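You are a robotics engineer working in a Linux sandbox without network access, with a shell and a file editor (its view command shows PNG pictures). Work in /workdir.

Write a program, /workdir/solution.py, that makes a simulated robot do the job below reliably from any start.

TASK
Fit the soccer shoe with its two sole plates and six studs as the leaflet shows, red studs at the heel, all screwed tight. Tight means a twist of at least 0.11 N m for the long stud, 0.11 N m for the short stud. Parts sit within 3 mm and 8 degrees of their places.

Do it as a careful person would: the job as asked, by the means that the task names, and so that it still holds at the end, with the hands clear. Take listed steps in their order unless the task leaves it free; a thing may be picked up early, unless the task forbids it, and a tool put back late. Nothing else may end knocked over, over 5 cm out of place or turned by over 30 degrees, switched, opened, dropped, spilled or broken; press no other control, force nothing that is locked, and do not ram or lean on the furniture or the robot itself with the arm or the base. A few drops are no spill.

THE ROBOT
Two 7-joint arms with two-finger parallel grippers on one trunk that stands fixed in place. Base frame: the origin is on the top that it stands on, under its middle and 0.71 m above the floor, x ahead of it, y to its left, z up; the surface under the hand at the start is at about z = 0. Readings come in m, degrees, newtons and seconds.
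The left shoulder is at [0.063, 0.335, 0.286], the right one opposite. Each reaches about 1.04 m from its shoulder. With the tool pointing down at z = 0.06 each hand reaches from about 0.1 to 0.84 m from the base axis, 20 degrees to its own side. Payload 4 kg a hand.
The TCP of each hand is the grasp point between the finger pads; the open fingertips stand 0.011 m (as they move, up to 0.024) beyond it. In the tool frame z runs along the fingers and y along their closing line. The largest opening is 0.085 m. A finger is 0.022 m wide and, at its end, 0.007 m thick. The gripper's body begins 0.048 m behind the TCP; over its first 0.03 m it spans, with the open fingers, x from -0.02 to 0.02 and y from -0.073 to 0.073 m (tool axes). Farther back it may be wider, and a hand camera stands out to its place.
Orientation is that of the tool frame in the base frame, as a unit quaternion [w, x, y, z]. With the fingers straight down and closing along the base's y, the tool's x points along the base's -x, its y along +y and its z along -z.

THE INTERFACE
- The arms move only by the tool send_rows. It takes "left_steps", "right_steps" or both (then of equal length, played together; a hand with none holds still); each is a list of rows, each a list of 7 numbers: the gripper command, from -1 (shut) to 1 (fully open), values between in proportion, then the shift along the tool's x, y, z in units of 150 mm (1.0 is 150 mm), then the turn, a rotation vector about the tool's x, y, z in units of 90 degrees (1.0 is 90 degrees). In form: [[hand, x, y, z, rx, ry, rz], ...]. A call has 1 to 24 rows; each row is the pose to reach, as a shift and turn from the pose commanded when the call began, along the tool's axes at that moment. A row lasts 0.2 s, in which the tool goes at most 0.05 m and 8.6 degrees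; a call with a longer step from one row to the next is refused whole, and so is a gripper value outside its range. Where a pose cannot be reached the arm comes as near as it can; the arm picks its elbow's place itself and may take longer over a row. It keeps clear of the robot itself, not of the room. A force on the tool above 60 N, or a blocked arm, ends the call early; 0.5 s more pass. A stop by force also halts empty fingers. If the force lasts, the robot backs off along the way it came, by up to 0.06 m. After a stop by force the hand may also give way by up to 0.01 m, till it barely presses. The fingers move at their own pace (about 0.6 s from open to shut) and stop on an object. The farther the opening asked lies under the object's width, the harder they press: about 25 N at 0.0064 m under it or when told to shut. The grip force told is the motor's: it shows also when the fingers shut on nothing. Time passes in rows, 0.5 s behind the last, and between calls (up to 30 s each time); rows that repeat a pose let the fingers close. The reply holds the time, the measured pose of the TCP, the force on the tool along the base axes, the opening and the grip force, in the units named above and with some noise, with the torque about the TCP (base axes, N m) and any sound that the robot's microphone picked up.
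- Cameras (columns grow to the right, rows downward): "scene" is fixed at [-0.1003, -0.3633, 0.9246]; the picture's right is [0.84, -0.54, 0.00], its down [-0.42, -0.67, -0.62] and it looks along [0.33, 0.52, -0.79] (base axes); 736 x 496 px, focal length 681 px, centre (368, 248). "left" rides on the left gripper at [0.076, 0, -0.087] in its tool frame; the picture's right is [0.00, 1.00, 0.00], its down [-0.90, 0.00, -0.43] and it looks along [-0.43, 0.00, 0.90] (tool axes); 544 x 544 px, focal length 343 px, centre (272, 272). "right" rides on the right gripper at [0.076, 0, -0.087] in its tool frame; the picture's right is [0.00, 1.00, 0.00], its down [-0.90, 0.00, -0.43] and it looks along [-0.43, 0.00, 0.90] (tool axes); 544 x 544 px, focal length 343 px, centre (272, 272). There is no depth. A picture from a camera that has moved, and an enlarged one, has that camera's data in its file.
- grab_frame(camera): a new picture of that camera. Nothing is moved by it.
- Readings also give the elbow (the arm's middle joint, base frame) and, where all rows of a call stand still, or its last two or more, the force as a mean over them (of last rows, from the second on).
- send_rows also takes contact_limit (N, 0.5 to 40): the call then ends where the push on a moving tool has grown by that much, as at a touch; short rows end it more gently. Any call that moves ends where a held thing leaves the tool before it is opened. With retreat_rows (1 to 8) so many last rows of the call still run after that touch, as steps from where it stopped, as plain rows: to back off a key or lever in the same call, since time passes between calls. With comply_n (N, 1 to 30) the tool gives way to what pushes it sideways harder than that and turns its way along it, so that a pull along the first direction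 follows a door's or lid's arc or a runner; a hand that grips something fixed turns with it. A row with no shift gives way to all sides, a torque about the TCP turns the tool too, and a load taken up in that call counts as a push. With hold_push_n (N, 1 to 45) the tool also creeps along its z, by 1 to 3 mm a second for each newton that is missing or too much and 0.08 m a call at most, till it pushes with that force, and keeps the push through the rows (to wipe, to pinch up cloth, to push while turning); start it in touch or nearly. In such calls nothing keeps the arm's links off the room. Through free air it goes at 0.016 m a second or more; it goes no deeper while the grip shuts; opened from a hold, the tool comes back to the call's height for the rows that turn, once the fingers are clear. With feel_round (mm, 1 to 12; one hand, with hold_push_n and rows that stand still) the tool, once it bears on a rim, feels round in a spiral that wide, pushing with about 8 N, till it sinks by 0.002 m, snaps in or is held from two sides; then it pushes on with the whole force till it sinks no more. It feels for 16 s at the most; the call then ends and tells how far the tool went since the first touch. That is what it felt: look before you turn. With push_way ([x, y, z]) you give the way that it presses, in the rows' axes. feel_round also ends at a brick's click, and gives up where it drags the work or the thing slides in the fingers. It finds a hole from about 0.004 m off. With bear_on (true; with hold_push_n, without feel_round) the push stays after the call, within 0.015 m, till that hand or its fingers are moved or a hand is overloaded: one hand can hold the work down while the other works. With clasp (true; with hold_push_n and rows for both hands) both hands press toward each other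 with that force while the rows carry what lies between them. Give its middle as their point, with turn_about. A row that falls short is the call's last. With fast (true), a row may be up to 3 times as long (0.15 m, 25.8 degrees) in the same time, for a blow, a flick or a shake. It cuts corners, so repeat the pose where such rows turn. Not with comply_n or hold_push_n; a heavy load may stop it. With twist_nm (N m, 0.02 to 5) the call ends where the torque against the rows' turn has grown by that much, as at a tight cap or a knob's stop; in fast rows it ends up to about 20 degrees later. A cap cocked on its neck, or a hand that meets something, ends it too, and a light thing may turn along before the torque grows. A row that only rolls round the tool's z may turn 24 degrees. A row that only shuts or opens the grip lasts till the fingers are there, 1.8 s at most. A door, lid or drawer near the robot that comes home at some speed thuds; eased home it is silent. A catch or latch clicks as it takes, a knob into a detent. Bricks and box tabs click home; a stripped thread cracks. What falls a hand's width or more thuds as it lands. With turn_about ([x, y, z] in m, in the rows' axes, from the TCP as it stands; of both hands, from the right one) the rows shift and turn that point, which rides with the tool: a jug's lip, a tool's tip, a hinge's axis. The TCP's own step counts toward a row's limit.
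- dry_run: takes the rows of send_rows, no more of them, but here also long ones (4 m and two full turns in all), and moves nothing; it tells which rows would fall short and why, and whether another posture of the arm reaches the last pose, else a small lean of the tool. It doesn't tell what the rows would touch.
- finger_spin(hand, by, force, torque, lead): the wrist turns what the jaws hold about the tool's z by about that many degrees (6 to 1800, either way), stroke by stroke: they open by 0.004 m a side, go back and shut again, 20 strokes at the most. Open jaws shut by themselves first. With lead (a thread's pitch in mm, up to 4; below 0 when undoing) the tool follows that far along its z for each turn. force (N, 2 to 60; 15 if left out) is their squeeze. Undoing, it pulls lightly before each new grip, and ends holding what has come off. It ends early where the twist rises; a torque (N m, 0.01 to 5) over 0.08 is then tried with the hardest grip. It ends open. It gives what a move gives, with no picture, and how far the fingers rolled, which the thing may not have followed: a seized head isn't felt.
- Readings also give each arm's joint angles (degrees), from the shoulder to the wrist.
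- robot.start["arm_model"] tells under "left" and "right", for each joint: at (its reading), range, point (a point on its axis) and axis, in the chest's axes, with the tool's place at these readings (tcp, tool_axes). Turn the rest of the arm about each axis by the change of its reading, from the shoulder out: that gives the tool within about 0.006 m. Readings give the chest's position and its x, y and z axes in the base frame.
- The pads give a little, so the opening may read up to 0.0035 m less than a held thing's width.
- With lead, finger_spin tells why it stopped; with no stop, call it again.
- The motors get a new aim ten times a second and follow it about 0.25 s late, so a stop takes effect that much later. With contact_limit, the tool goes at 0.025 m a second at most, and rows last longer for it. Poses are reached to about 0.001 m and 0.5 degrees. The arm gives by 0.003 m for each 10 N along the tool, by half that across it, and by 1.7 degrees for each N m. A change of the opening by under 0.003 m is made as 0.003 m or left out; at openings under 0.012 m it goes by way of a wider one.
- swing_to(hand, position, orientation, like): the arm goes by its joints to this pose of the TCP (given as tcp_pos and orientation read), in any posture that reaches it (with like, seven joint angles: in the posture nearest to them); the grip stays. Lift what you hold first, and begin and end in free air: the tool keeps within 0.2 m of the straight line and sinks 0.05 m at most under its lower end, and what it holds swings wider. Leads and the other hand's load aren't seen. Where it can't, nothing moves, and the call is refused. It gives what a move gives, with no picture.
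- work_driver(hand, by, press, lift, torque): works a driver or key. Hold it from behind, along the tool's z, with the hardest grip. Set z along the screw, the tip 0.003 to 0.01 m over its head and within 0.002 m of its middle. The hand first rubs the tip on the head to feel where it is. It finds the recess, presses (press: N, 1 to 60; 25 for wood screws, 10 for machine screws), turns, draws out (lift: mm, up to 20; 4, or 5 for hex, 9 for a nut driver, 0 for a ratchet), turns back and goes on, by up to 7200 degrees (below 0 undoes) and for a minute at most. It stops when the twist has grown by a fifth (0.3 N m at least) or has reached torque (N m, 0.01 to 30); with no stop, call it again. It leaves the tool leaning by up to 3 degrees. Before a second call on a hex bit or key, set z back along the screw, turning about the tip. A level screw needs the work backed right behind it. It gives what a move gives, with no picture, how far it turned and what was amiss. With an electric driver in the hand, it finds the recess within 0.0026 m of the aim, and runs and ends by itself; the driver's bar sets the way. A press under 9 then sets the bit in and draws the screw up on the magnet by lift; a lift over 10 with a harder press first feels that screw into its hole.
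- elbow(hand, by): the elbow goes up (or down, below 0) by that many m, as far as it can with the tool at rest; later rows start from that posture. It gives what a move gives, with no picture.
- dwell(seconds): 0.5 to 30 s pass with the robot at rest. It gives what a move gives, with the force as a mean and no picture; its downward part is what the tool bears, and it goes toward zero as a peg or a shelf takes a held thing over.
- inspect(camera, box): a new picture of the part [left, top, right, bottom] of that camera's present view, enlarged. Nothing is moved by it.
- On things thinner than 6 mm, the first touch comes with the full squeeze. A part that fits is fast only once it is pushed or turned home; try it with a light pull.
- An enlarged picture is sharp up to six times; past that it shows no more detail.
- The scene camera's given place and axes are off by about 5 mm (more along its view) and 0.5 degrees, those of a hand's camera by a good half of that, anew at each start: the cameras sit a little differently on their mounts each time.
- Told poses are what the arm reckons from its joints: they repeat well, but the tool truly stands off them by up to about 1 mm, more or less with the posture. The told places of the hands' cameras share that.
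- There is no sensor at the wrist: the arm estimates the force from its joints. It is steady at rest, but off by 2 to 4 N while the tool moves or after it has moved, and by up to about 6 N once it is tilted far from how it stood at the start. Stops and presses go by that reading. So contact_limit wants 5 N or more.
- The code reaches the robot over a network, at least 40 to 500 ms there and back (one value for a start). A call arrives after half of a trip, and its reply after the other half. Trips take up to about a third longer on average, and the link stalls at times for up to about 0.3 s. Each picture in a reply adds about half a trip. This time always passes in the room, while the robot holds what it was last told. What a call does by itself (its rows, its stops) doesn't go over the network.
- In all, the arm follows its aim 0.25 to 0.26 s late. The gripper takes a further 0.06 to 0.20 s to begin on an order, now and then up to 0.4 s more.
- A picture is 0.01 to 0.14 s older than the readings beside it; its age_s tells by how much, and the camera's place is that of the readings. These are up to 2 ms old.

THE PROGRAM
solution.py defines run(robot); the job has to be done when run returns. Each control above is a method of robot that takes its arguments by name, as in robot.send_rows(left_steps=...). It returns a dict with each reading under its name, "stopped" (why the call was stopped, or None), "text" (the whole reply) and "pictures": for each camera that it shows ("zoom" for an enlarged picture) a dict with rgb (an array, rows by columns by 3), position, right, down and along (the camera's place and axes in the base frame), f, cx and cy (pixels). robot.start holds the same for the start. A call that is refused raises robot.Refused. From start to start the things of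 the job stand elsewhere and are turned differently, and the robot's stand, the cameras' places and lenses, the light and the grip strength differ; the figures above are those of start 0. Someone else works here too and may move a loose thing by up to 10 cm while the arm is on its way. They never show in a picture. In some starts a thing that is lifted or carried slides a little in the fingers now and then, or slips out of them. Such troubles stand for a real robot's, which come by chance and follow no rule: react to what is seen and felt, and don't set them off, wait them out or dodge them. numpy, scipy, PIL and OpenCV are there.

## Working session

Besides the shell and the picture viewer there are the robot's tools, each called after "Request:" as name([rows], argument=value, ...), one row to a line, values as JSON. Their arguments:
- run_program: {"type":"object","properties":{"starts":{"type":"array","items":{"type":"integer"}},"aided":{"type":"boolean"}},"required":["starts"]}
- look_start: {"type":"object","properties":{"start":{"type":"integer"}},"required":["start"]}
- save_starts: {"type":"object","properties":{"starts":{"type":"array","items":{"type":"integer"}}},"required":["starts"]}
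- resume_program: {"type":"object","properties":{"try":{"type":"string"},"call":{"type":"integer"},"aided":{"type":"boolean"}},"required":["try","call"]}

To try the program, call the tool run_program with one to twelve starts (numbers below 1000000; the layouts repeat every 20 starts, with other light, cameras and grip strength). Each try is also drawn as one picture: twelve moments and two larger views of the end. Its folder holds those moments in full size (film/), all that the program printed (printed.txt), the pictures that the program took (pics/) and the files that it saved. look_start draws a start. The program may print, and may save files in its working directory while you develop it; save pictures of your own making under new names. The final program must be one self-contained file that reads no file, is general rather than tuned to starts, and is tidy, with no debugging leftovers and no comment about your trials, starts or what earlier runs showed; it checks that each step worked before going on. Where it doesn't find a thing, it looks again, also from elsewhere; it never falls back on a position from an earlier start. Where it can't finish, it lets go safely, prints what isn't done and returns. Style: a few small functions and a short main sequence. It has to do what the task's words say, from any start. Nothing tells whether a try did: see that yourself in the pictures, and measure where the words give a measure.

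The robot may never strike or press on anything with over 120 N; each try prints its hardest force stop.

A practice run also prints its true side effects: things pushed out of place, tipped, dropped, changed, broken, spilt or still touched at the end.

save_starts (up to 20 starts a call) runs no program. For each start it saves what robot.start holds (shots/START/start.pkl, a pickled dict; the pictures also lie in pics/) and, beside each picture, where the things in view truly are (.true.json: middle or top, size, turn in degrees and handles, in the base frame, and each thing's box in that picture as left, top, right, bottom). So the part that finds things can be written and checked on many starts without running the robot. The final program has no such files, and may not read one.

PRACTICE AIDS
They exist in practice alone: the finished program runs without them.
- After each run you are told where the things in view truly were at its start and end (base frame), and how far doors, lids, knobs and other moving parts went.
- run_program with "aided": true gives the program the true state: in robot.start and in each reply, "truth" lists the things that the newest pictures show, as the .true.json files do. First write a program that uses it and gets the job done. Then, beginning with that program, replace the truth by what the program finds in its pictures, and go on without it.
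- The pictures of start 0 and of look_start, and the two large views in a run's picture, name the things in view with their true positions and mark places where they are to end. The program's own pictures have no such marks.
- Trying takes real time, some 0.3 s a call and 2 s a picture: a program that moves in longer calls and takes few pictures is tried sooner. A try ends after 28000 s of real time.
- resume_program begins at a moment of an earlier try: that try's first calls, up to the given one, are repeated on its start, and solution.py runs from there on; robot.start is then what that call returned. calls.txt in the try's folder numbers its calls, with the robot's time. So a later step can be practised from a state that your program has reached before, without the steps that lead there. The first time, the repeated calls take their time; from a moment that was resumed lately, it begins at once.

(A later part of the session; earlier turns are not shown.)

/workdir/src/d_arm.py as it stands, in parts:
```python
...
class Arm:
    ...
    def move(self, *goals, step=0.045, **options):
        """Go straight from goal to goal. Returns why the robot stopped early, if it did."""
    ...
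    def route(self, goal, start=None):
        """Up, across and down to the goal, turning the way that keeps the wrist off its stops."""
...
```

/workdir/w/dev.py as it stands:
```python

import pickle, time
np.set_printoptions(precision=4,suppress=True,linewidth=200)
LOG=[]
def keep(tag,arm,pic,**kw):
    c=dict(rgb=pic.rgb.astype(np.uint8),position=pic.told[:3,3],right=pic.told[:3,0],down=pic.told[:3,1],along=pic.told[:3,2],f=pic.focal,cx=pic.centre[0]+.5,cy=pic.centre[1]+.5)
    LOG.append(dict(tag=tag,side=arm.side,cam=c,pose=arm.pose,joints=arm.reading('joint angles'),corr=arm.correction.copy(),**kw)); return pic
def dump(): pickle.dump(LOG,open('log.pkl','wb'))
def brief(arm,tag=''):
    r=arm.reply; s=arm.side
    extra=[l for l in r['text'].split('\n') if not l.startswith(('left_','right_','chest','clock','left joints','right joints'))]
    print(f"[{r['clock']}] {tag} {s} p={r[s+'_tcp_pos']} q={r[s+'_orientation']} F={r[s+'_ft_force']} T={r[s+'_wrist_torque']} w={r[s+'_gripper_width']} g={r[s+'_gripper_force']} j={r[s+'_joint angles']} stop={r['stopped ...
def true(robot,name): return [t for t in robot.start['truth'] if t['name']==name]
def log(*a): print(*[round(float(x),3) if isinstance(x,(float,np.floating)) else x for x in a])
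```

```bash
cd /workdir && cat w/mk.sh && wc -l src/* w/*.py && cat src/a_geom.py src/b_parts.py
```

```text
#!/bin/bash
# build solution.py from the source parts, with an experiment's run() appended if one is given
cd /workdir
if [ -n "$1" ]; then cat src/[a-y]_*.py w/dev.py "$1" > solution.py; else cat src/[a-z]_*.py > solution.py; fi
python -m py_compile solution.py && wc -l solution.py; date
   63 src/a_geom.py
   98 src/b_parts.py
  135 src/c_vision.py
   82 src/c_wfind.py
  152 src/d_arm.py
   43 src/e_room.py
  185 src/f_job.py
   40 w/base.py
   13 w/core.py
   14 w/dev.py
   25 w/e1.py
   10 w/e2.py
   29 w/lib.py
   31 w/meas.py
   13 w/meas2.py
   17 w/t1.py
   17 w/t2.py
    8 w/t3.py
   20 w/t4.py
  995 total
"""Fit the soccer shoe with its two sole plates and six studs, in the leaflet's order.

Everything is found with the hand cameras, by laying outlines of the known parts over the edges
in the pictures. Poses are 4 x 4 matrices in the base frame; lengths are in m, angles in degrees.
"""
import itertools

import cv2
import numpy as np
from scipy.ndimage import map_coordinates, maximum_filter
from scipy.optimize import least_squares
from scipy.spatial.transform import Rotation

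MM = 0.001
X, Y, Z = np.eye(3)


# ---------------------------------------------------------------- poses

def frame(at=(0, 0, 0), turn=(0, 0, 0)):
    """The pose at a point, turned by a rotation vector in degrees."""
    pose = np.eye(4)
    pose[:3, :3] = Rotation.from_rotvec(np.asarray(turn, float), degrees=True).as_matrix()
    pose[:3, 3] = at
    return pose


def inverse(pose):
    return np.linalg.inv(pose)


def apply(pose, points):
    return np.asarray(points) @ pose[:3, :3].T + pose[:3, 3]


def turn_of(pose):
    return Rotation.from_matrix(pose[:3, :3]).as_rotvec(degrees=True)


def raised(pose, by):
    return frame(Z * by) @ pose


def heading(vector):
    return np.degrees(np.arctan2(vector[1], vector[0]))


def tilt_of(pose):
    return np.degrees(np.arccos(np.clip(pose[2, 2], -1, 1)))


def wrap(angle):
    return (angle + 180) % 360 - 180


def norm(vector):
    return np.linalg.norm(vector, axis=-1)


def tool_pose(at, yaw, lean=0.0):
    """Fingers down with the camera looking toward yaw; lean swings the fingers that way too."""
    return frame(at, Z * yaw) @ frame(turn=Y * (180 - lean))


# ---------------------------------------------------------------- the parts

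class Turned:
    """A turned part, given by its rings (radius, height, whether the ring shows as an edge)."""

    def __init__(self, rings, bore=0.0):
        self.radii, self.heights = np.array(rings, float)[:, :2].T * MM
        self.sharp = [ring[2] for ring in rings]
        self.bore = bore * MM
        sides = np.column_stack([np.diff(self.heights), -np.diff(self.radii)])
        self.normals = np.vstack([[0, -1], sides / norm(sides)[:, None], [0, 1]])

    def outline(self, eye):
        """Points and tangents of the edges that show from the eye, all in the part's frame."""
        spacing = self.radii.max() / 8
        points, tangents = [], []
        rings = [(r, h, self.normals[i:i + 2], sharp)
                 for i, (r, h, sharp) in enumerate(zip(self.radii, self.heights, self.sharp))]
        if self.bore:
            rings.append((self.bore, self.heights[0], self.normals[[0, 0]], True))
        for radius, height, normals, sharp in rings:
            out = circle(int(2 * np.pi * radius / spacing))
            facing = np.outer(out @ eye - radius, normals[:, 0]) + (eye[2] - height) * normals[:, 1] > 0
            out = out[facing.any(1) if sharp else facing.sum(1) == 1]
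            points.append(out * radius + Z * height)
            tangents.append(np.cross(Z, out))
        for i, (across, up) in enumerate(self.normals[1:-1]):
            cosine = (self.radii[i] + up / across * (self.heights[i] - eye[2])) / (norm(eye[:2]) + 1e-9)
            for side in (-1, 1) if abs(cosine) < 1 else ():
                angle = np.arctan2(eye[1], eye[0]) + side * np.arccos(cosine)
                ends = np.outer(self.radii[i:i + 2], [np.cos(angle), np.sin(angle), 0])
                ends[:, 2] = self.heights[i:i + 2]
                line = ends[1] - ends[0]
                seen = norm(np.cross(line, eye)) / norm(eye)
                shares = (np.arange(round(seen / spacing)) + 0.5) * spacing / max(seen, spacing)
                points.append(ends[0] + np.outer(shares, line))
                tangents.append(np.tile(line / norm(line), (len(shares), 1)))
        return np.vstack(points), np.vstack(tangents)


class Posts:
    """Threaded posts of the sole, in the shoe's frame: x toward the toe, z up from the sole."""

    def __init__(self, places):
        self.places = places

    def outline(self, eye):
        each = [POST.outline(eye - place) for place in self.places]
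        return (np.vstack([points + place for (points, _), place in zip(each, self.places)]),
                np.vstack([tangents for _, tangents in each]))


class Plate:
    """A sole plate, in its own frame: x toward the toe, z up from its underside."""

    def __init__(self, name, size, holes, lug, lug_size, seat):
        self.name = name
        self.size, self.holes, self.lug, self.lug_size = (
            np.array(v, float) * MM for v in (size, holes, lug, lug_size))
        self.seat = frame(X * seat * MM)
        out = circle(48, 0.5)
        corners = np.sign(out) * [*(self.size / 2 - PLATE_CORNER), 0] + out * PLATE_CORNER
        rims, outward = [corners], [out]
        for axis, sign in itertools.product((0, 1), (-1, 1)):
            way, along = np.eye(3)[axis] * sign, np.eye(3)[1 - axis]
            steps = np.linspace(-1, 1, 20) * (self.size[1 - axis] / 2 - PLATE_CORNER)
            rims.append(way * self.size[axis] / 2 + np.outer(steps, along))
            outward.append(np.tile(way, (20, 1)))
        for hole in self.holes:
            rims.append(hole + circle(20) * HOLE_RADIUS)
            outward.append(-circle(20))
        self.rim, self.outward = np.vstack(rims), np.vstack(outward)

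    def outline(self, eye):
        """Where the orange ends: a wall that faces the eye ends at its lower edge."""
        hidden = ((eye - self.rim) * self.outward).sum(1) < 0
        upper = hidden == (eye[2] > 0)
        return self.rim + np.outer(upper, Z * PLATE_THICKNESS), np.cross(Z, self.outward)


def circle(count, phase=0.0):
    angles = (np.arange(count) + phase) * 2 * np.pi / count
    return np.column_stack([np.cos(angles), np.sin(angles), np.zeros(count)])


BOARD_TOP, SOLE_TOP = 6 * MM, 156 * MM
PLATE_THICKNESS, PLATE_CORNER, HOLE_RADIUS, LUG_TOP = 2 * MM, 14 * MM, 3 * MM, 14 * MM
POST = Turned([(2.5, 0, True), (2.5, 8.5, False), (1.5, 10, True)])
POST_PLACES = np.array([(x, y * side, 0) for x, y in ((-112, 20), (4, 24), (64, 31)) for side in (-1, 1)]) * MM
ALL_POSTS = Posts(POST_PLACES)
HEEL_PLATE = Plate('heel plate', (70, 62), [(-14, -20, 0), (-14, 20, 0)], (24, 0, 0), (14, 22), -98)
FOREFOOT_PLATE = Plate('forefoot plate', (92, 84), [(-30, -24, 0), (-30, 24, 0), (30, -31, 0), (30, 31, 0)],
                       (0, 0, 0), (22, 14), 34)
# A stud's frame has its origin on the axis, in the middle of the twelve-sided waist.
RED_STUD = Turned([(8.9, -5, True), (8.9, 5, False), (7.0, 10, False), (3.8, 14, True)], bore=2.6)
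GREY_STUD = Turned([(8.9, -5, True), (8.9, 5, True), (3.8, 9, True)], bore=2.6)
```

```bash
cd /workdir && cat src/c_vision.py src/c_wfind.py
```

```text
# ---------------------------------------------------------------- pictures

BENCH = (0.0, 0.55, -0.5, 0.55)


class Picture:
    """A picture with its camera; correction is the true camera in the frame of the told one."""

    def __init__(self, data, correction):
        self.rgb = np.asarray(data['rgb'], np.float32)
        self.told = np.eye(4)
        self.told[:3] = np.column_stack([data[key] for key in ('right', 'down', 'along', 'position')])
        self.focal, self.centre = float(data['f']), np.array([data['cx'], data['cy']], float) - 0.5
        self.camera = self.told @ correction
        self.fields = {}

    @property
    def eye(self):
        return self.camera[:3, 3]

    def project(self, points, camera=None):
        seen = apply(inverse(self.camera if camera is None else camera), points)
        return seen[..., :2] / np.maximum(seen[..., 2:], 1e-3) * self.focal + self.centre

    def on_level(self, pixels, height):
        """Where the rays through these pixels meet the level at this height."""
        flat = (np.asarray(pixels, float) - self.centre) / self.focal
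        rays = flat @ self.camera[:3, :2].T + self.camera[:3, 2]
        return self.eye + rays * (height - self.eye[2]) / rays[..., 2:]

    def level_map(self, image, height, step):
        """An image of this picture laid flat on the bench at this height: the map and its points."""
        grid = np.mgrid[BENCH[0]:BENCH[1]:step, BENCH[2]:BENCH[3]:step, height:height + 1]
        points = np.moveaxis(grid[..., 0], 0, -1)
        pixels = self.project(points).astype(np.float32)
        return cv2.remap(image, pixels, None, cv2.INTER_LINEAR, borderValue=0), points

    def pixel_size(self, point):
        return apply(inverse(self.camera), point)[2] / self.focal

    def orangeness(self):
        soft = cv2.GaussianBlur(self.rgb, (0, 0), 0.8) + 6
        return np.log(soft[..., 0] / soft[..., 1])

    def edges(self, orange=False):
        """Edges as complex numbers: the strength 0 to 1 whatever the light, the angle doubled."""
        if orange not in self.fields:
            layers = self.orangeness()[..., None] if orange else np.log(self.rgb + 12)
            layers = cv2.GaussianBlur(layers, (0, 0), 1.0).reshape(layers.shape)
            down, across = np.gradient(layers, axis=(0, 1))
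            energy = (across ** 2 + down ** 2).sum(2)
            level = energy + cv2.GaussianBlur(energy, (0, 0), 3) + 4 * np.median(energy) + 1e-7
            self.fields[orange] = (((across + 1j * down) ** 2).sum(2) / level).astype(np.complex64)
        return self.fields[orange]

    def drawn(self, part, pose):
        """The part's outline in this picture: its points, their pixels and their unit normals."""
        points, tangents = part.outline(apply(inverse(pose), self.eye))
        pixels = self.project(apply(pose, points))
        step = self.project(apply(pose, points + tangents * 1e-4)) - pixels
        normals = step[:, ::-1] * [-1, 1] / (norm(step)[:, None] + 1e-12)
        return points, pixels, normals

    def support(self, part, pixels, normals):
        """How well an edge with these normals runs through these pixels, from -1 to 1."""
        field = self.edges(isinstance(part, Plate))
        found = map_coordinates(field, np.moveaxis(pixels[..., ::-1], -1, 0), order=1)
        return (found * (normals[..., 0] - 1j * normals[..., 1]) ** 2).real

    def scores(self, part, pose, places, blur):
        """The outline's support summed up, for the part moved to each of these nearby places."""
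        _, pixels, normals = self.drawn(part, pose)
        shifts = self.project(places) - self.project(pose[:3, 3])
        reach = int(np.abs(shifts).max()) + 2
        field = np.pad(self.edges(isinstance(part, Plate)), reach)
        total = np.zeros((2 * reach + 1, 2 * reach + 1), np.complex64)
        weights = ((normals[:, 0] - 1j * normals[:, 1]) ** 2).astype(np.complex64)
        for (u, v), weight in zip(np.rint(pixels).astype(int), weights):
            if 0 <= u < self.rgb.shape[1] and 0 <= v < self.rgb.shape[0]:
                total += weight * field[v:v + 2 * reach + 1, u:u + 2 * reach + 1]
        total = cv2.GaussianBlur(np.ascontiguousarray(total.real), (0, 0), blur / self.pixel_size(pose[:3, 3]))
        return map_coordinates(total, np.moveaxis(shifts[..., ::-1] + reach, -1, 0), order=1)


def edge_matches(picture, part, pose, reach):
    """For each outline point the best edge within reach: point, edge pixel, normal and strength."""
    points, pixels, normals = picture.drawn(part, pose)
    span = max(reach / picture.pixel_size(apply(pose, points.mean(0))), 1.5)
    steps = np.linspace(-span, span, 2 * int(2 * span) + 1)
    line = pixels[:, None] + steps[:, None] * normals[:, None]
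    support = picture.support(part, line, normals[:, None])
    best = np.clip((support * (1 - 0.4 * (steps / span) ** 2)).argmax(1), 1, len(steps) - 2)
    before, at, after = (support[np.arange(len(best)), best + k] for k in (-1, 0, 1))
    between = np.clip((before - after) / (2 * np.minimum(before - 2 * at + after, -1e-6)), -1, 1)
    offsets = steps[best] + between * (steps[1] - steps[0])
    good = at > 0.25
    return points[good], (pixels + offsets[:, None] * normals)[good], normals[good], at[good]


def track(part, pose, pictures, slack, reach=1.5 * MM):
    """Pull a part's pose onto the edges; slack is its play along (mm) and about its own axes."""
    start, values = pose, np.zeros(6)

    def placed(values):
        return start @ frame(values[:3] * slack[:3] * MM, values[3:] * slack[3:])

    def misfit(values, matches, scale):
        now, errors = placed(values), [values]
        for picture, (points, pixels, normals, strength) in zip(pictures, matches):
            off = ((picture.project(apply(now, points)) - pixels) * normals).sum(1)
            off *= picture.pixel_size(start[:3, 3]) / scale
            errors.append(strength * np.sign(off) * np.sqrt(np.log1p(off ** 2)))
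        return np.concatenate(errors)

    for share in (1, 0.7, 0.45, 0.3):
        matches = [edge_matches(picture, part, pose, reach * share) for picture in pictures]
        values = least_squares(misfit, values, args=(matches, max(reach * share / 3, 0.15 * MM)), max_nfev=8).x
        pose = placed(values)
    return pose


def search(part, pose, pictures, radius, axes=(X, Y), step=0.4 * MM):
    """The part shifted along these axes to where its outline has most support, and that support."""
    steps = np.arange(-radius, radius + step / 2, step)
    places = pose[:3, 3] + np.array(list(itertools.product(steps, repeat=len(axes)))) @ np.array(axes)
    scores = sum(picture.scores(part, pose, places, step) for picture in pictures)
    return frame(places[scores.argmax()] - pose[:3, 3]) @ pose, scores.max()


def agreement(part, pose, pictures, reach=0.3 * MM):
    """The share of the part's outline that lies on edges in the pictures."""
    found = sum(len(edge_matches(picture, part, pose, reach)[0]) for picture in pictures)
    return found / sum(len(picture.drawn(part, pose)[0]) for picture in pictures)


# ---------------------------------------------------------------- finding the parts

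def bright_spots(picture):
    """Places at the posts' height where the picture shows something small and bright on dark."""
    grey = np.log(picture.rgb.mean(2) + 12)
    flat, points = picture.level_map(grey, SOLE_TOP + 5 * MM, MM)
    around = cv2.medianBlur(np.uint8(flat * 40), 21) / 40
    excess = cv2.GaussianBlur(flat - around, (0, 0), 2)
    rough = cv2.filter2D(np.abs(flat - around), -1, ring_kernel(8, 11))
    strength = excess - 2 * rough
    peaks = np.argwhere((strength == maximum_filter(strength, 11)) & (strength > 0.08))
    peaks = peaks[np.argsort(-strength[tuple(peaks.T)])[:40]]
    return points[tuple(peaks.T)]


def ring_kernel(inner, outer):
    distance = np.hypot(*np.mgrid[-outer:outer + 1, -outer:outer + 1])
    kernel = (distance >= inner) & (distance <= outer)
    return kernel / kernel.sum()


def find_shoe(picture):
    """The shoe's pose from the pattern of its six posts, or None."""
    spots = bright_spots(picture) @ [1, 1j, 0]
    pattern = POST_PLACES @ [1, 1j, 0]
    best, pose = 2.5 * MM, None
    for (i, j), (a, b) in itertools.product(((0, 5), (1, 4)), itertools.permutations(spots, 2)):
        turn = (b - a) / (pattern[j] - pattern[i])
        if abs(abs(turn) - 1) < 0.07:
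            origin = a - turn * pattern[i]
            misses = np.sort(np.abs((origin + turn * pattern)[:, None] - spots).min(1))
            miss = np.minimum(misses, 5 * MM)[2:].mean()
            if miss < best:
                best, pose = miss, frame([origin.real, origin.imag, SOLE_TOP], Z * np.angle(turn, deg=True))
    if pose is None:
        return None
    pose = track(ALL_POSTS, pose, [picture], (3, 3, 6, 0.5, 0.5, 2), 4 * MM)
    pose = track(ALL_POSTS, pose, [picture], (3, 3, 6, 0.5, 0.5, 2), 1.5 * MM)
    return pose if agreement(ALL_POSTS, pose, [picture]) > 0.45 else None


def solve_camera(pictures, poses):
    """The camera's correction and the one shoe pose that explain the posts in all these views."""
    marks = POST_PLACES + Z * 5 * MM
    seen = [picture.project(apply(pose, marks)) for picture, pose in zip(pictures, poses)]

    def placed(values):
        return (frame(values[:3] * 4 * MM, values[3:6] * 0.3),
                frame([*(poses[0][:2, 3] + values[6:8] * 20 * MM), SOLE_TOP + values[8] * MM],
                      Z * (heading(poses[0][:3, 0]) + values[9] * 5)))

    def misfit(values):
        correction, shoe = placed(values)
        return np.concatenate([values] + [
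            (picture.project(apply(shoe, marks), picture.told @ correction) - pixels).ravel()
            * picture.pixel_size(shoe[:3, 3]) / (0.3 * MM) for picture, pixels in zip(pictures, seen)])

    return placed(least_squares(misfit, np.zeros(10), loss='soft_l1').x)


def find_plate(plate, picture, wanted):
    """The pose of a plate that lies on the bench at a wanted place, or None."""
    flat, points = picture.level_map(picture.orangeness(), BOARD_TOP + PLATE_THICKNESS, MM)
    guesses = []
    for level in np.arange(0.25, 1.5, 0.08):
        contours, _ = cv2.findContours(np.uint8(flat > level), cv2.RETR_LIST, cv2.CHAIN_APPROX_SIMPLE)
        for contour in contours:
            (column, row), sides, angle = cv2.minAreaRect(contour)
            at = points[int(row), int(column)] - Z * PLATE_THICKNESS if min(sides) > 40 else None
            if (at is not None and np.abs(np.sort(sides)[::-1] * MM - plate.size).max() < 6 * MM and wanted(at)
                    and all(norm(at - known) > 3 * MM for known, _ in guesses)):
                guesses.append((at, -angle))
    best, found = 0.75, None
    for (at, angle), quarter in itertools.product(guesses, range(4)):
        pose = search(plate, frame(at, Z * (angle + 90 * quarter)), [picture], 4 * MM, step=0.8 * MM)[0]
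        pose = track(plate, pose, [picture], (2, 2, 2, 0.1, 0.1, 3), 3 * MM)
        share = agreement(plate, pose, [picture])
        if share > best:
            best, found = share, pose
    return found
```

```bash
cd /workdir && cat src/d_arm.py src/e_room.py src/f_job.py
```

```text
# ---------------------------------------------------------------- the arms

CLEAR_HEIGHT = 0.24
FULL_OPENING = 0.085
WRIST_BACK = 0.31


class Setback(Exception):
    """A step didn't work out."""


def fingertips(opening):
    """How far the fingertips stand beyond the TCP at this opening."""
    return np.sqrt(57.15 ** 2 - (opening / MM / 2 - 5.1) ** 2) * MM - 32.9 * MM


def yaw_of(tool):
    return heading(tool[:3, 1]) - 90


def lean_of(tool):
    return np.degrees(np.arctan2(-tool[2, 0], -tool[2, 2]))


class Arm:
    def __init__(self, robot, side):
        self.robot, self.side = robot, side
        self.reply = robot.start
        self.grip = 1.0
        self.parked = False
        self.shoulder = np.add(robot.start['arm_model'][side]['point'][1], robot.start['chest position'])
        self.correction = np.eye(4)
        first = Picture(robot.start['pictures'][side], self.correction)
        self.mount, self.focal, self.width = inverse(self.pose) @ first.told, first.focal, first.rgb.shape[1]

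    def reading(self, name):
        return np.array(self.reply[f'{self.side}_{name}'])

    @property
    def pose(self):
        pose = frame(self.reading('tcp_pos'))
        pose[:3, :3] = Rotation.from_quat(np.roll(self.reading('orientation'), -1)).as_matrix()
        return pose

    @property
    def opening(self):
        return float(self.reading('gripper_width'))

    def aim_opening(self, opening):
        """The opening that the next moves ask for."""
        self.grip = float(np.clip(2 * opening / FULL_OPENING - 1, -1, 1))

    def rows(self, poses):
        steps = [inverse(self.pose) @ pose for pose in poses]
        return {f'{self.side}_steps': [[float(v) for v in (self.grip, *step[:3, 3] / 0.15, *turn_of(step) / 90)]
                                       for step in steps]}

    def send(self, poses, **options):
        self.reply = self.robot.send_rows(**self.rows(poses), **options)
        return self.reply['stopped']

    def move(self, *goals, step=0.045, **options):
        """Go straight from goal to goal. Returns why the robot stopped early, if it did."""
        poses, last = [], self.pose
        for goal in goals:
            shift, turn = (inverse(last) @ goal)[:3, 3], turn_of(inverse(last) @ goal)
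            count = int(max(norm(shift) / step, norm(turn) / (16 if options.get('fast') else 8.2))) + 1
            poses += [frame(apply(last, shift * k / count) - last[:3, 3]) @ last @ frame(turn=turn * k / count)
                      for k in range(1, count + 1)]
            last = goal
        for first in range(0, len(poses), 24):
            if self.send(poses[first:first + 24], **options):
                break
        return self.reply['stopped']

    def set_opening(self, opening):
        self.aim_opening(opening)
        self.send([self.pose])

    def rest(self, seconds=0.5):
        self.reply = self.robot.dwell(seconds=seconds)

    def wrist_turn(self, pose):
        """About how far the last joint is turned from its middle at this pose."""
        wrist = apply(pose, -Z * WRIST_BACK)
        return wrap(yaw_of(pose) - heading(wrist - self.shoulder) + 180)

    def yaw_at(self, point, wrist_turn=0.0):
        return heading(point - self.shoulder) + 180 + wrist_turn

    def reaches(self, pose):
        stretch = norm(apply(pose, -Z * WRIST_BACK) - self.shoulder)
        return 0.255 < stretch < 0.72 and abs(self.wrist_turn(pose)) < 160

    def route(self, goal, start=None):
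        """Up, across and down to the goal, turning the way that keeps the wrist off its stops."""
        start = self.pose if start is None else start
        up, over = (raised(pose, max(CLEAR_HEIGHT - pose[2, 3], 0)) for pose in (start, goal))
        swing = wrap(heading(goal[:3, 3] - self.shoulder) - heading(start[:3, 3] - self.shoulder))
        about = self.wrist_turn(goal) - self.wrist_turn(start) + swing
        turn = about + wrap(yaw_of(goal) - yaw_of(start) - about)
        count = int(abs(turn) / 80) + 1
        across = [tool_pose(up[:3, 3] + (over - up)[:3, 3] * k / count, yaw_of(start) + turn * k / count,
                            lean_of(start) + (lean_of(goal) - lean_of(start)) * k / count) for k in range(1, count)]
        return [up] * 2 * (up[2, 3] > start[2, 3]) + across + [over] * 2 * (over[2, 3] > goal[2, 3]) + [goal]

    def can_visit(self, goals):
        """Whether the robot itself finds the way from goal to goal within reach."""
        poses = [self.pose]
        for goal in goals:
            poses += [pose for pose, _ in itertools.groupby(self.route(goal, poses[-1]), np.ndarray.tobytes)]
            poses = [np.frombuffer(pose).reshape(4, 4) if isinstance(pose, bytes) else pose for pose in poses]
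        try:
            return 'fall short' not in self.robot.dry_run(**self.rows(poses[1:25]))['text']
        except self.robot.Refused:
            return False

    def travel(self, goal):
        self.parked = False
        stopped = self.move(*self.route(goal), step=0.06, fast=True)
        if stopped or norm((self.pose - goal)[:3, 3]) > 8 * MM or norm(turn_of(inverse(goal) @ self.pose)) > 4:
            raise Setback(f'the {self.side} hand did not get to {goal[:3, 3].round(3)}: {stopped}')

    def park(self):
        """Out to the arm's own side, where it leaves the bench and the view free."""
        if not self.parked:
            at = np.array([*self.shoulder[:2] + [0.26, 0.2 * np.sign(self.shoulder[1])], 0.33])
            self.travel(tool_pose(at, self.yaw_at(at, np.clip(self.wrist_turn(self.pose), -100, 100))))
            self.parked = True

    def viewpoint(self, target, yaw, lean, distance):
        """The pose that has the target this far off in the free upper part of the picture."""
        pose = tool_pose((0, 0, 0), yaw, lean)
        return frame(target - apply(pose @ self.mount, np.array([0, -0.2, 0.98]) * distance)) @ pose

    def look(self, points=None, margin=0.0):
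        """A picture from this hand, enlarged round the points if there are any."""
        if points is None:
            return Picture(self.robot.grab_frame(camera=self.side)['pictures'][self.side], self.correction)
        seen = apply(inverse(self.pose @ self.mount @ self.correction), np.atleast_2d(points))
        pixels = seen[:, :2] / seen[:, 2:] * self.focal + self.width / 2
        size = np.ptp(pixels, axis=0).max() + 2 * margin * self.focal / seen[:, 2].min()
        size = int(np.clip(size, self.width / 6 + 1, self.width))
        left, top = (int(v) for v in np.clip((pixels.min(0) + pixels.max(0) - size) / 2, 0, self.width - size))
        reply = self.robot.inspect(camera=self.side, box=[left, top, left + size, top + size])
        return Picture(reply['pictures']['zoom'], self.correction)

    def pose_in(self, picture):
        """Where the tool stood when this picture was taken."""
        return picture.told @ inverse(self.mount)


# ---------------------------------------------------------------- room for the hand

def hand_points(opening):
    """Points that fill the hand's outline at this opening, in the tool's frame."""
    half, tip = opening / MM / 2, fingertips(opening) / MM
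    boxes = [(-11, 11, half, half + 7.5, tip - 38, tip), (-8, 8, half, half + 14.5, tip - 42, tip - 5),
             (-14, 14, half, half + 31, tip - 60, tip - 42), (-20, 20, 20, 60, -55, tip - 60),
             (-20, 20, 20, 70, -90, -55), (62, 99, 0, 14, -116, -83), (-54, -40, 0, 20, -121, -81),
             (50, 73, 0, 46, -178, -143)]
    points = []
    for box in boxes:
        sides = [np.linspace(low, high, int((high - low) / 11) + 2) for low, high in zip(box[::2], box[1::2])]
        grid = np.array(list(itertools.product(*sides)))
        points += [grid, grid * [1, -1, 1]]
    points += [circle(16) * (38 if back < 200 else 48) - Z * back for back in range(92, 340, 22)]
    return np.vstack(points) * MM


def strip(pose, start, end, radius, top):
    """An obstacle: all within radius of a line in a pose's own level, up to a height."""
    return [*apply(pose, [*start, 0])[:2], *apply(pose, [*end, 0])[:2], radius, top]


def pillar(at, radius, top):
    return [*at[:2], *at[:2], radius, top]


def shoe_strips(shoe):
    top = SOLE_TOP + 0.022
    return [strip(shoe, (-0.106, 0), (0, 0), 0.041, top), strip(shoe, (0.03, 0), (0.075, 0), 0.054, top),
            strip(shoe, (0.1, 0), (0.108, 0), 0.038, top),
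            *(strip(shoe, (-0.113, side), (0.085, side), 0.026, 0.018) for side in (-0.031, 0.031))]


def clearance(points, obstacles):
    """For each point, how far it is from the nearest obstacle."""
    obstacles = np.array(obstacles)
    start, line = obstacles[:, 0] + 1j * obstacles[:, 1], (obstacles[:, 2:4] - obstacles[:, :2]) @ [1, 1j]
    offset = (points[..., :2] @ [1, 1j])[..., None] - start
    share = np.clip((offset * line.conj()).real / (np.abs(line) ** 2 + 1e-12), 0, 1)
    return np.maximum(np.abs(offset - share * line) - obstacles[:, 4], points[..., 2:] - obstacles[:, 5]).min(-1)


# ---------------------------------------------------------------- the bench

class Bench:
    """The two arms and what is known of the things before them."""

    def __init__(self, robot):
        self.arms = [Arm(robot, side) for side in ('left', 'right')]
        self.shoe = None
        self.loose = []

    def use(self, arm):
        """Make this the working arm; the other one gets out of its way."""
        for other in self.arms:
            if other is not arm:
                other.park()
        self.arm = arm
        return arm

    def obstacles(self, near):
        """All that a hand working at this point has to keep off; the thing at the point is left out."""
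        back = max(self.shoe[0, 3] + 0.11, near[0] + 0.06)
        found = [*shoe_strips(self.shoe), pillar((0, 0), 0.048, 0.05), [-0.1, 0, 0.025, 0, 0.035, 0.11],
                 pillar((-0.03, 0), 0.035, 1), *(pillar(arm.shoulder, 0.065, 0.4) for arm in self.arms),
                 [back + 1, -2, back + 1, 2, 1, 0.17], [back + 1.04, -2, back + 1.04, 2, 1, 0.4]]
        for part, at in self.loose:
            if norm(at[:2] - near[:2]) > (0.035 if isinstance(part, Plate) else 0.012):
                found.append(pillar(at, 0.055, 0.021) if isinstance(part, Plate) else pillar(at, 0.011, 0.026))
        return found

    def room(self, tool, opening, near):
        """The least gap between the hand at this pose and its surroundings."""
        return clearance(apply(tool, hand_points(opening)), self.obstacles(near)).min()

    def choose(self, plans):
        """The first plan that its arm can carry out; a plan is (merit, arm, poses to visit)."""
        plans = sorted((plan for plan in plans if all(map(plan[1].reaches, plan[2]))), key=lambda plan: -plan[0])
        for arm in dict.fromkeys(plan[1] for plan in plans):
            self.use(arm)
            for _, _, poses in [plan for plan in plans if plan[1] is arm][:15]:
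                if arm.can_visit(poses):
                    return arm, poses
        return None, None

    def ease(self, arm, *poses):
        """A plan's merit apart from room: no change of arms, and the wrist well within its range."""
        return 3 * (arm is self.arm) - sum((abs(arm.wrist_turn(pose)) / 120) ** 4 for pose in poses)


def locate_shoe(bench):
    """Find the shoe roughly, from one lookout after another."""
    arm = bench.use(bench.arms[0])
    for x, y, yaw in ((0.33, 0.05, 0), (0.3, -0.1, 0), (0.33, 0.2, 30), (0.25, 0.05, 90), (0.38, 0, 0)):
        arm.travel(tool_pose((x, y, 0.4), yaw))
        bench.shoe = find_shoe(arm.look())
        if bench.shoe is not None:
            return
    raise Setback('the shoe was not found')


def calibrate(bench, arm):
    """Learn how this hand's camera really sits, and the shoe's pose, from views of the posts."""
    bench.use(arm)
    middle, posts = apply(bench.shoe, -X * 0.024), apply(bench.shoe, POST_PLACES)
    side = 1 if arm.wrist_turn(arm.pose) > 0 else -1
    pictures, poses, mounts = [], [], []
    for turn, lean in ((100, 12), (35, -25), (-35, 0), (-100, -15), (-60, 8), (0, -12), (70, -5)):
        view = arm.viewpoint(middle, arm.yaw_at(middle, side * turn), lean, 0.26)
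        if len(pictures) < 4 and arm.reaches(view):
            arm.travel(view)
            arm.rest()
            picture = arm.look(posts, 0.025)
            mounts.append(inverse(arm.pose) @ picture.told)
            pose = find_shoe(picture)
            if pose is not None:
                pictures.append(picture)
                poses.append(pose)
    if len(pictures) < 3:
        raise Setback(f'the {arm.side} camera did not see the posts well')
    arm.mount = arm.mount @ frame(np.mean([(inverse(arm.mount) @ mount)[:3, 3] for mount in mounts], 0),
                                  np.mean([turn_of(inverse(arm.mount) @ mount) for mount in mounts], 0))
    arm.correction, bench.shoe = solve_camera(pictures, poses)
    log('cal', arm.side, arm.correction[:3, 3] / MM, turn_of(arm.correction), bench.shoe[:3, 3], heading(bench.shoe[:3, 0]), arm.mount[:3, 3] / MM, np.std([m[:3, 3] for m in mounts], 0) / MM)


def in_open(bench, picture, point):
    """Whether a point of the bench is within the work area and not hidden behind the shoe."""
    sight = point + np.outer(np.linspace(0, (SOLE_TOP - point[2]) / (picture.eye[2] - point[2]), 8), picture.eye - point)
    return point[0] < bench.shoe[0, 3] + 0.12 and clearance(sight, shoe_strips(bench.shoe)).min() > 0


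# ---------------------------------------------------------------- picking up

def pick(arm, part, pose, grasp, width):
    """Take the part that was seen at pose with the tool at grasp; returns its pose in the hand."""
    arm.aim_opening(width + 14 * MM)
    arm.travel(raised(grasp, 35 * MM))
    extent = 0.05 if isinstance(part, Plate) else 0.025
    picture = keep('pre', arm, arm.look(pose[:3, 3], extent), T=pose)
    seen = track(part, search(part, pose, [picture], 3 * MM)[0], [picture], (1, 1, 0.2, 0.5, 0.5, 1))
    log('pick', (seen - pose)[:3, 3] / MM, turn_of(inverse(pose) @ seen), agreement(part, seen, [picture]))
    if agreement(part, seen, [picture]) < 0.45:
        raise Setback('the part is no longer where it was')
    grasp = frame((seen - pose)[:3, 3] * [1, 1, 0]) @ grasp
    arm.move(raised(grasp, 22 * MM))
    arm.move(grasp, contact_limit=7)
    brief(arm, 'down')
    if arm.pose[2, 3] > grasp[2, 3] + 2 * MM:
        raise Setback('the fingers met something on the way down')
    arm.move(grasp)
    arm.set_opening(0)
    brief(arm, 'shut')
    if abs(arm.opening + 1.5 * MM - width) > 3 * MM:
        raise Setback('the fingers did not shut on the part')
    held = inverse(arm.pose) @ seen
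    return frame(-Y * apply(held, getattr(part, 'lug', np.zeros(3)))[1]) @ held


# ---------------------------------------------------------------- the plates

def locate_plate(bench, plate):
    """The plate's pose on the bench, looked for beside each end of the shoe and then all round."""
    x, y = bench.shoe[:2, 3]
    side = np.sign(apply(bench.shoe, plate.seat[:3, 3])[1] - y)
    for spot in ((x, y + 0.22 * side), (x, y - 0.22 * side), (x - 0.15, y + 0.1), (x - 0.15, y - 0.1)):
        spot = np.array([*spot, BOARD_TOP])
        arm = bench.use(min(bench.arms, key=lambda arm: norm(spot - arm.shoulder) - 0.25 * (arm is bench.arm)))
        arm.travel(arm.viewpoint(spot, arm.yaw_at(spot, np.clip(arm.wrist_turn(tool_pose(spot, 0)), -130, 130)), -12, 0.36))
        picture = keep('platewide', arm, arm.look())
        pose = find_plate(plate, picture, lambda at: in_open(bench, picture, at))
        if pose is not None:
            close = keep('plate', arm, arm.look(pose[:3, 3], 0.065))
            return track(plate, pose, [close], (2, 2, 0.1, 0.1, 0.1, 2))
    raise Setback(f'the {plate.name} was not found')


def plate_plans(bench, plate, pose):
    """Ways to take the plate by its lug and to bring it to its seat."""
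    seat = bench.shoe @ plate.seat
    for quarter, lean in itertools.product(range(4), (0, -12, 12)):
        width = plate.lug_size[1 - quarter % 2]
        lowest = 11 * MM * abs(np.sin(np.radians(lean)))
        hold = tool_pose(plate.lug + Z * (PLATE_THICKNESS + 2 * MM + lowest), 90 * quarter, lean)
        hold = hold @ frame(-Z * fingertips(width))
        room = bench.room(pose @ hold, width + 14 * MM, pose[:3, 3])
        for arm in bench.arms if room > 0 else ():
            poses = [pose @ hold, seat @ hold]
            yield min(room, 0.012) / MM + bench.ease(arm, *poses) - abs(lean) / 3 - width / 0.01, arm, poses


def fit_plate(bench, plate):
    pose = locate_plate(bench, plate)
    log('plate', pose[:3, 3], heading(pose[:3, 0]))
    arm, poses = bench.choose(plate_plans(bench, plate, pose))
    if arm is None:
        raise Setback(f'no hand reaches the {plate.name}')
    width = plate.lug_size @ np.abs((inverse(pose) @ poses[0])[:2, 1])
    held = pick(arm, plate, pose, poses[0], width)
    seat = bench.shoe @ plate.seat
    for height in (0.055, 0.018, 0.014):
        goal = raised(seat, height) @ inverse(held)
        if height > 0.05:
            arm.travel(frame(-goal[:3, 0] * [0.06, 0.06, 0]) @ goal)
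        else:
            arm.move(goal, goal)
        picture = keep('held', arm, arm.look(apply(arm.pose @ held, plate.rim), 0.04 if height > 0.05 else 0.008))
        tool = arm.pose_in(picture)
        seen = search(plate, tool @ held, [picture], 4 * MM, (tool[:3, 0], tool[:3, 2]))[0]
        seen = track(plate, seen, [picture], (2, 2, 2, 3, 3, 3), 2 * MM)
        log('held', (inverse(held) @ inverse(tool) @ seen)[:3, 3] / MM, turn_of(inverse(held) @ inverse(tool) @ seen), agreement(plate, seen, [picture]))
        held = inverse(tool) @ seen
        if height > 0.05:
            shoe = track(ALL_POSTS, bench.shoe, [picture], (1, 1, 0.3, 0.01, 0.01, 0.2), 2 * MM)
            log('shoe', (shoe - bench.shoe)[:3, 3] / MM, agreement(ALL_POSTS, shoe, [picture]))
    goal = seat @ inverse(held)
    arm.move(raised(goal, 0.012), raised(goal, 0.012)); brief(arm, 'over')
    arm.move(raised(goal, -0.003), contact_limit=7, step=0.002); brief(arm, 'in')
    log('rest', (arm.pose - goal)[:3, 3] / MM)
    arm.set_opening(width + 14 * MM)
    arm.move(raised(arm.pose, 0.06))
    picture = keep('after', arm, arm.look(seat[:3, 3], 0.06))
    seen = track(plate, seat, [picture], (2, 2, 2, 3, 3, 3), 2 * MM)
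    log('seated', (inverse(seat) @ seen)[:3, 3] / MM, turn_of(inverse(seat) @ seen), agreement(plate, seen, [picture]))
```

```bash
cd /workdir && cat w/lib.py w/core.py w/dev.py w/e2.py; ls runs; ls start0 start0/pics
```

```text
import pickle, json, numpy as np, cv2, glob
def load(i): return pickle.load(open(f'/workdir/shots/{i}/start.pkl','rb'))
def truth(i):
    out={}
    for c in ['scene','left','right']:
        for t in json.load(open(f'/workdir/shots/{i}/pics/000_{c}.true.json'))['things']:
            out[(t['name'],tuple(t['centre']))]=t
    return list(out.values())
def save(n,rgb): cv2.imwrite(n,np.ascontiguousarray(rgb[...,::-1]))
def sheet(ims,names=None,cols=3,size=544,out='a.png'):
    T=[]
    for k,im in enumerate(ims):
        im=cv2.resize(np.ascontiguousarray(im),(size,size),interpolation=cv2.INTER_AREA)
        if names: cv2.putText(im,str(names[k]),(3,14),0,0.45,(0,255,255),1)
        T.append(im)
    while len(T)%cols: T.append(np.zeros_like(T[0]))
    save('/workdir/w/'+out,np.vstack([np.hstack(T[i:i+cols]) for i in range(0,len(T),cols)]))
def proj(c,P):
    d=np.asarray(P)-c['position']; z=d@c['along']
    return np.stack([c['cx']+c['f']*(d@c['right'])/z,c['cy']+c['f']*(d@c['down'])/z],-1)
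def ortho(c,o,ex,ey,w,h,res,grid=None):
    X,Y=np.meshgrid(np.arange(int(w/res))*res,np.arange(int(h/res))*res)
    P=np.array(o)+X[...,None]*np.array(ex)+Y[...,None]*np.array(ey)
    u=proj(c,P).astype(np.float32)-0.5
    im=cv2.remap(c['rgb'],u[...,0],u[...,1],cv2.INTER_LINEAR)
    if grid:
        g=im.copy()
        n=int(round(grid/res)); g[::n]=(0,255,0); g[:,::n]=(0,255,0); im=cv2.addWeighted(im,.6,g,.4,0)
    return im
import glob as _g
for _f in sorted(_g.glob('/workdir/src/[a-y]_*.py')): exec(compile(open(_f).read(),_f,'exec'))
np.set_printoptions(precision=4,suppress=True,linewidth=200)
from lib import *
def overlay(pic,items,S=1,crop=None):
    im=cv2.resize(pic.rgb.astype(np.uint8),None,fx=S,fy=S,interpolation=cv2.INTER_CUBIC)
    for k,(part,pose) in enumerate(items):
        _,px,_=pic.drawn(part,pose)
        for u in px: cv2.circle(im,tuple(np.rint(((u+.5)*S-.5)*16).astype(int).tolist()),12,[(0,255,0),(0,128,255),(255,0,255)][k%3],-1,cv2.LINE_AA,4)
    if crop is not None:
        c=(pic.project(crop[0])+.5)*S; h=int(crop[1]/pic.pixel_size(np.array(crop[0]))*S)
        im=cv2.getRectSubPix(im,(2*h,2*h),tuple(c.tolist()))
    return im

import pickle, time
np.set_printoptions(precision=4,suppress=True,linewidth=200)
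LOG=[]
def keep(tag,arm,pic,**kw):
    c=dict(rgb=pic.rgb.astype(np.uint8),position=pic.told[:3,3],right=pic.told[:3,0],down=pic.told[:3,1],along=pic.told[:3,2],f=pic.focal,cx=pic.centre[0]+.5,cy=pic.centre[1]+.5)
    LOG.append(dict(tag=tag,side=arm.side,cam=c,pose=arm.pose,joints=arm.reading('joint angles'),corr=arm.correction.copy(),**kw)); return pic
def dump(): pickle.dump(LOG,open('log.pkl','wb'))
def brief(arm,tag=''):
    r=arm.reply; s=arm.side
    extra=[l for l in r['text'].split('\n') if not l.startswith(('left_','right_','chest','clock','left joints','right joints'))]
    print(f"[{r['clock']}] {tag} {s} p={r[s+'_tcp_pos']} q={r[s+'_orientation']} F={r[s+'_ft_force']} T={r[s+'_wrist_torque']} w={r[s+'_gripper_width']} g={r[s+'_gripper_force']} j={r[s+'_joint angles']} stop={r['stopped']} {extra}")
def true(robot,name): return [t for t in robot.start['truth'] if t['name']==name]
def log(*a): print(*[round(float(x),3) if isinstance(x,(float,np.floating)) else x for x in a])
def run(robot):
    bench=Bench(robot)
    try:
        locate_shoe(bench)
        for arm in bench.arms: calibrate(bench,arm)
        fit_plate(bench,HEEL_PLATE)
        fit_plate(bench,FOREFOOT_PLATE)
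        pickle.dump((bench.shoe,[(a.correction,a.mount) for a in bench.arms]),open('state.pkl','wb'))
        print(repr((bench.shoe.tolist(),[(a.correction.tolist(),a.mount.tolist()) for a in bench.arms])))
    finally: dump()
002_start11
003_start0
004_start19
005_start19
006_start0
007_start0
007_start9
start0:
pics

start0/pics:
000_left.json
000_left.png
000_right.json
000_right.png
000_scene.json
000_scene.png
```

```bash
cd /workdir && python - <<'E'
s=open('src/d_arm.py').read()
s=s.replace("""        return [up] * 2 * (up[2, 3] > start[2, 3]) + across + [over] * 2 * (over[2, 3] > goal[2, 3]) + [goal]
""","""        return [up, *across, over, goal]
""")
s=s.replace("""            poses += [pose for pose, _ in itertools.groupby(self.route(goal, poses[-1]), np.ndarray.tobytes)]
            poses = [np.frombuffer(pose).reshape(4, 4) if isinstance(pose, bytes) else pose for pose in poses]
""","""            poses += self.route(goal, poses[-1])
""")
s=s.replace("""        stopped = self.move(*self.route(goal), step=0.06, fast=True)
""","""        up, *across, over, goal = self.route(goal)
        stopped = self.move(up, up, *across, over, over, goal, step=0.06, fast=True)
""")
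open('src/d_arm.py','w').write(s)
E
w/mk.sh w/e2.py
```

```text
782 solution.py
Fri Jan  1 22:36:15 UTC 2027
```

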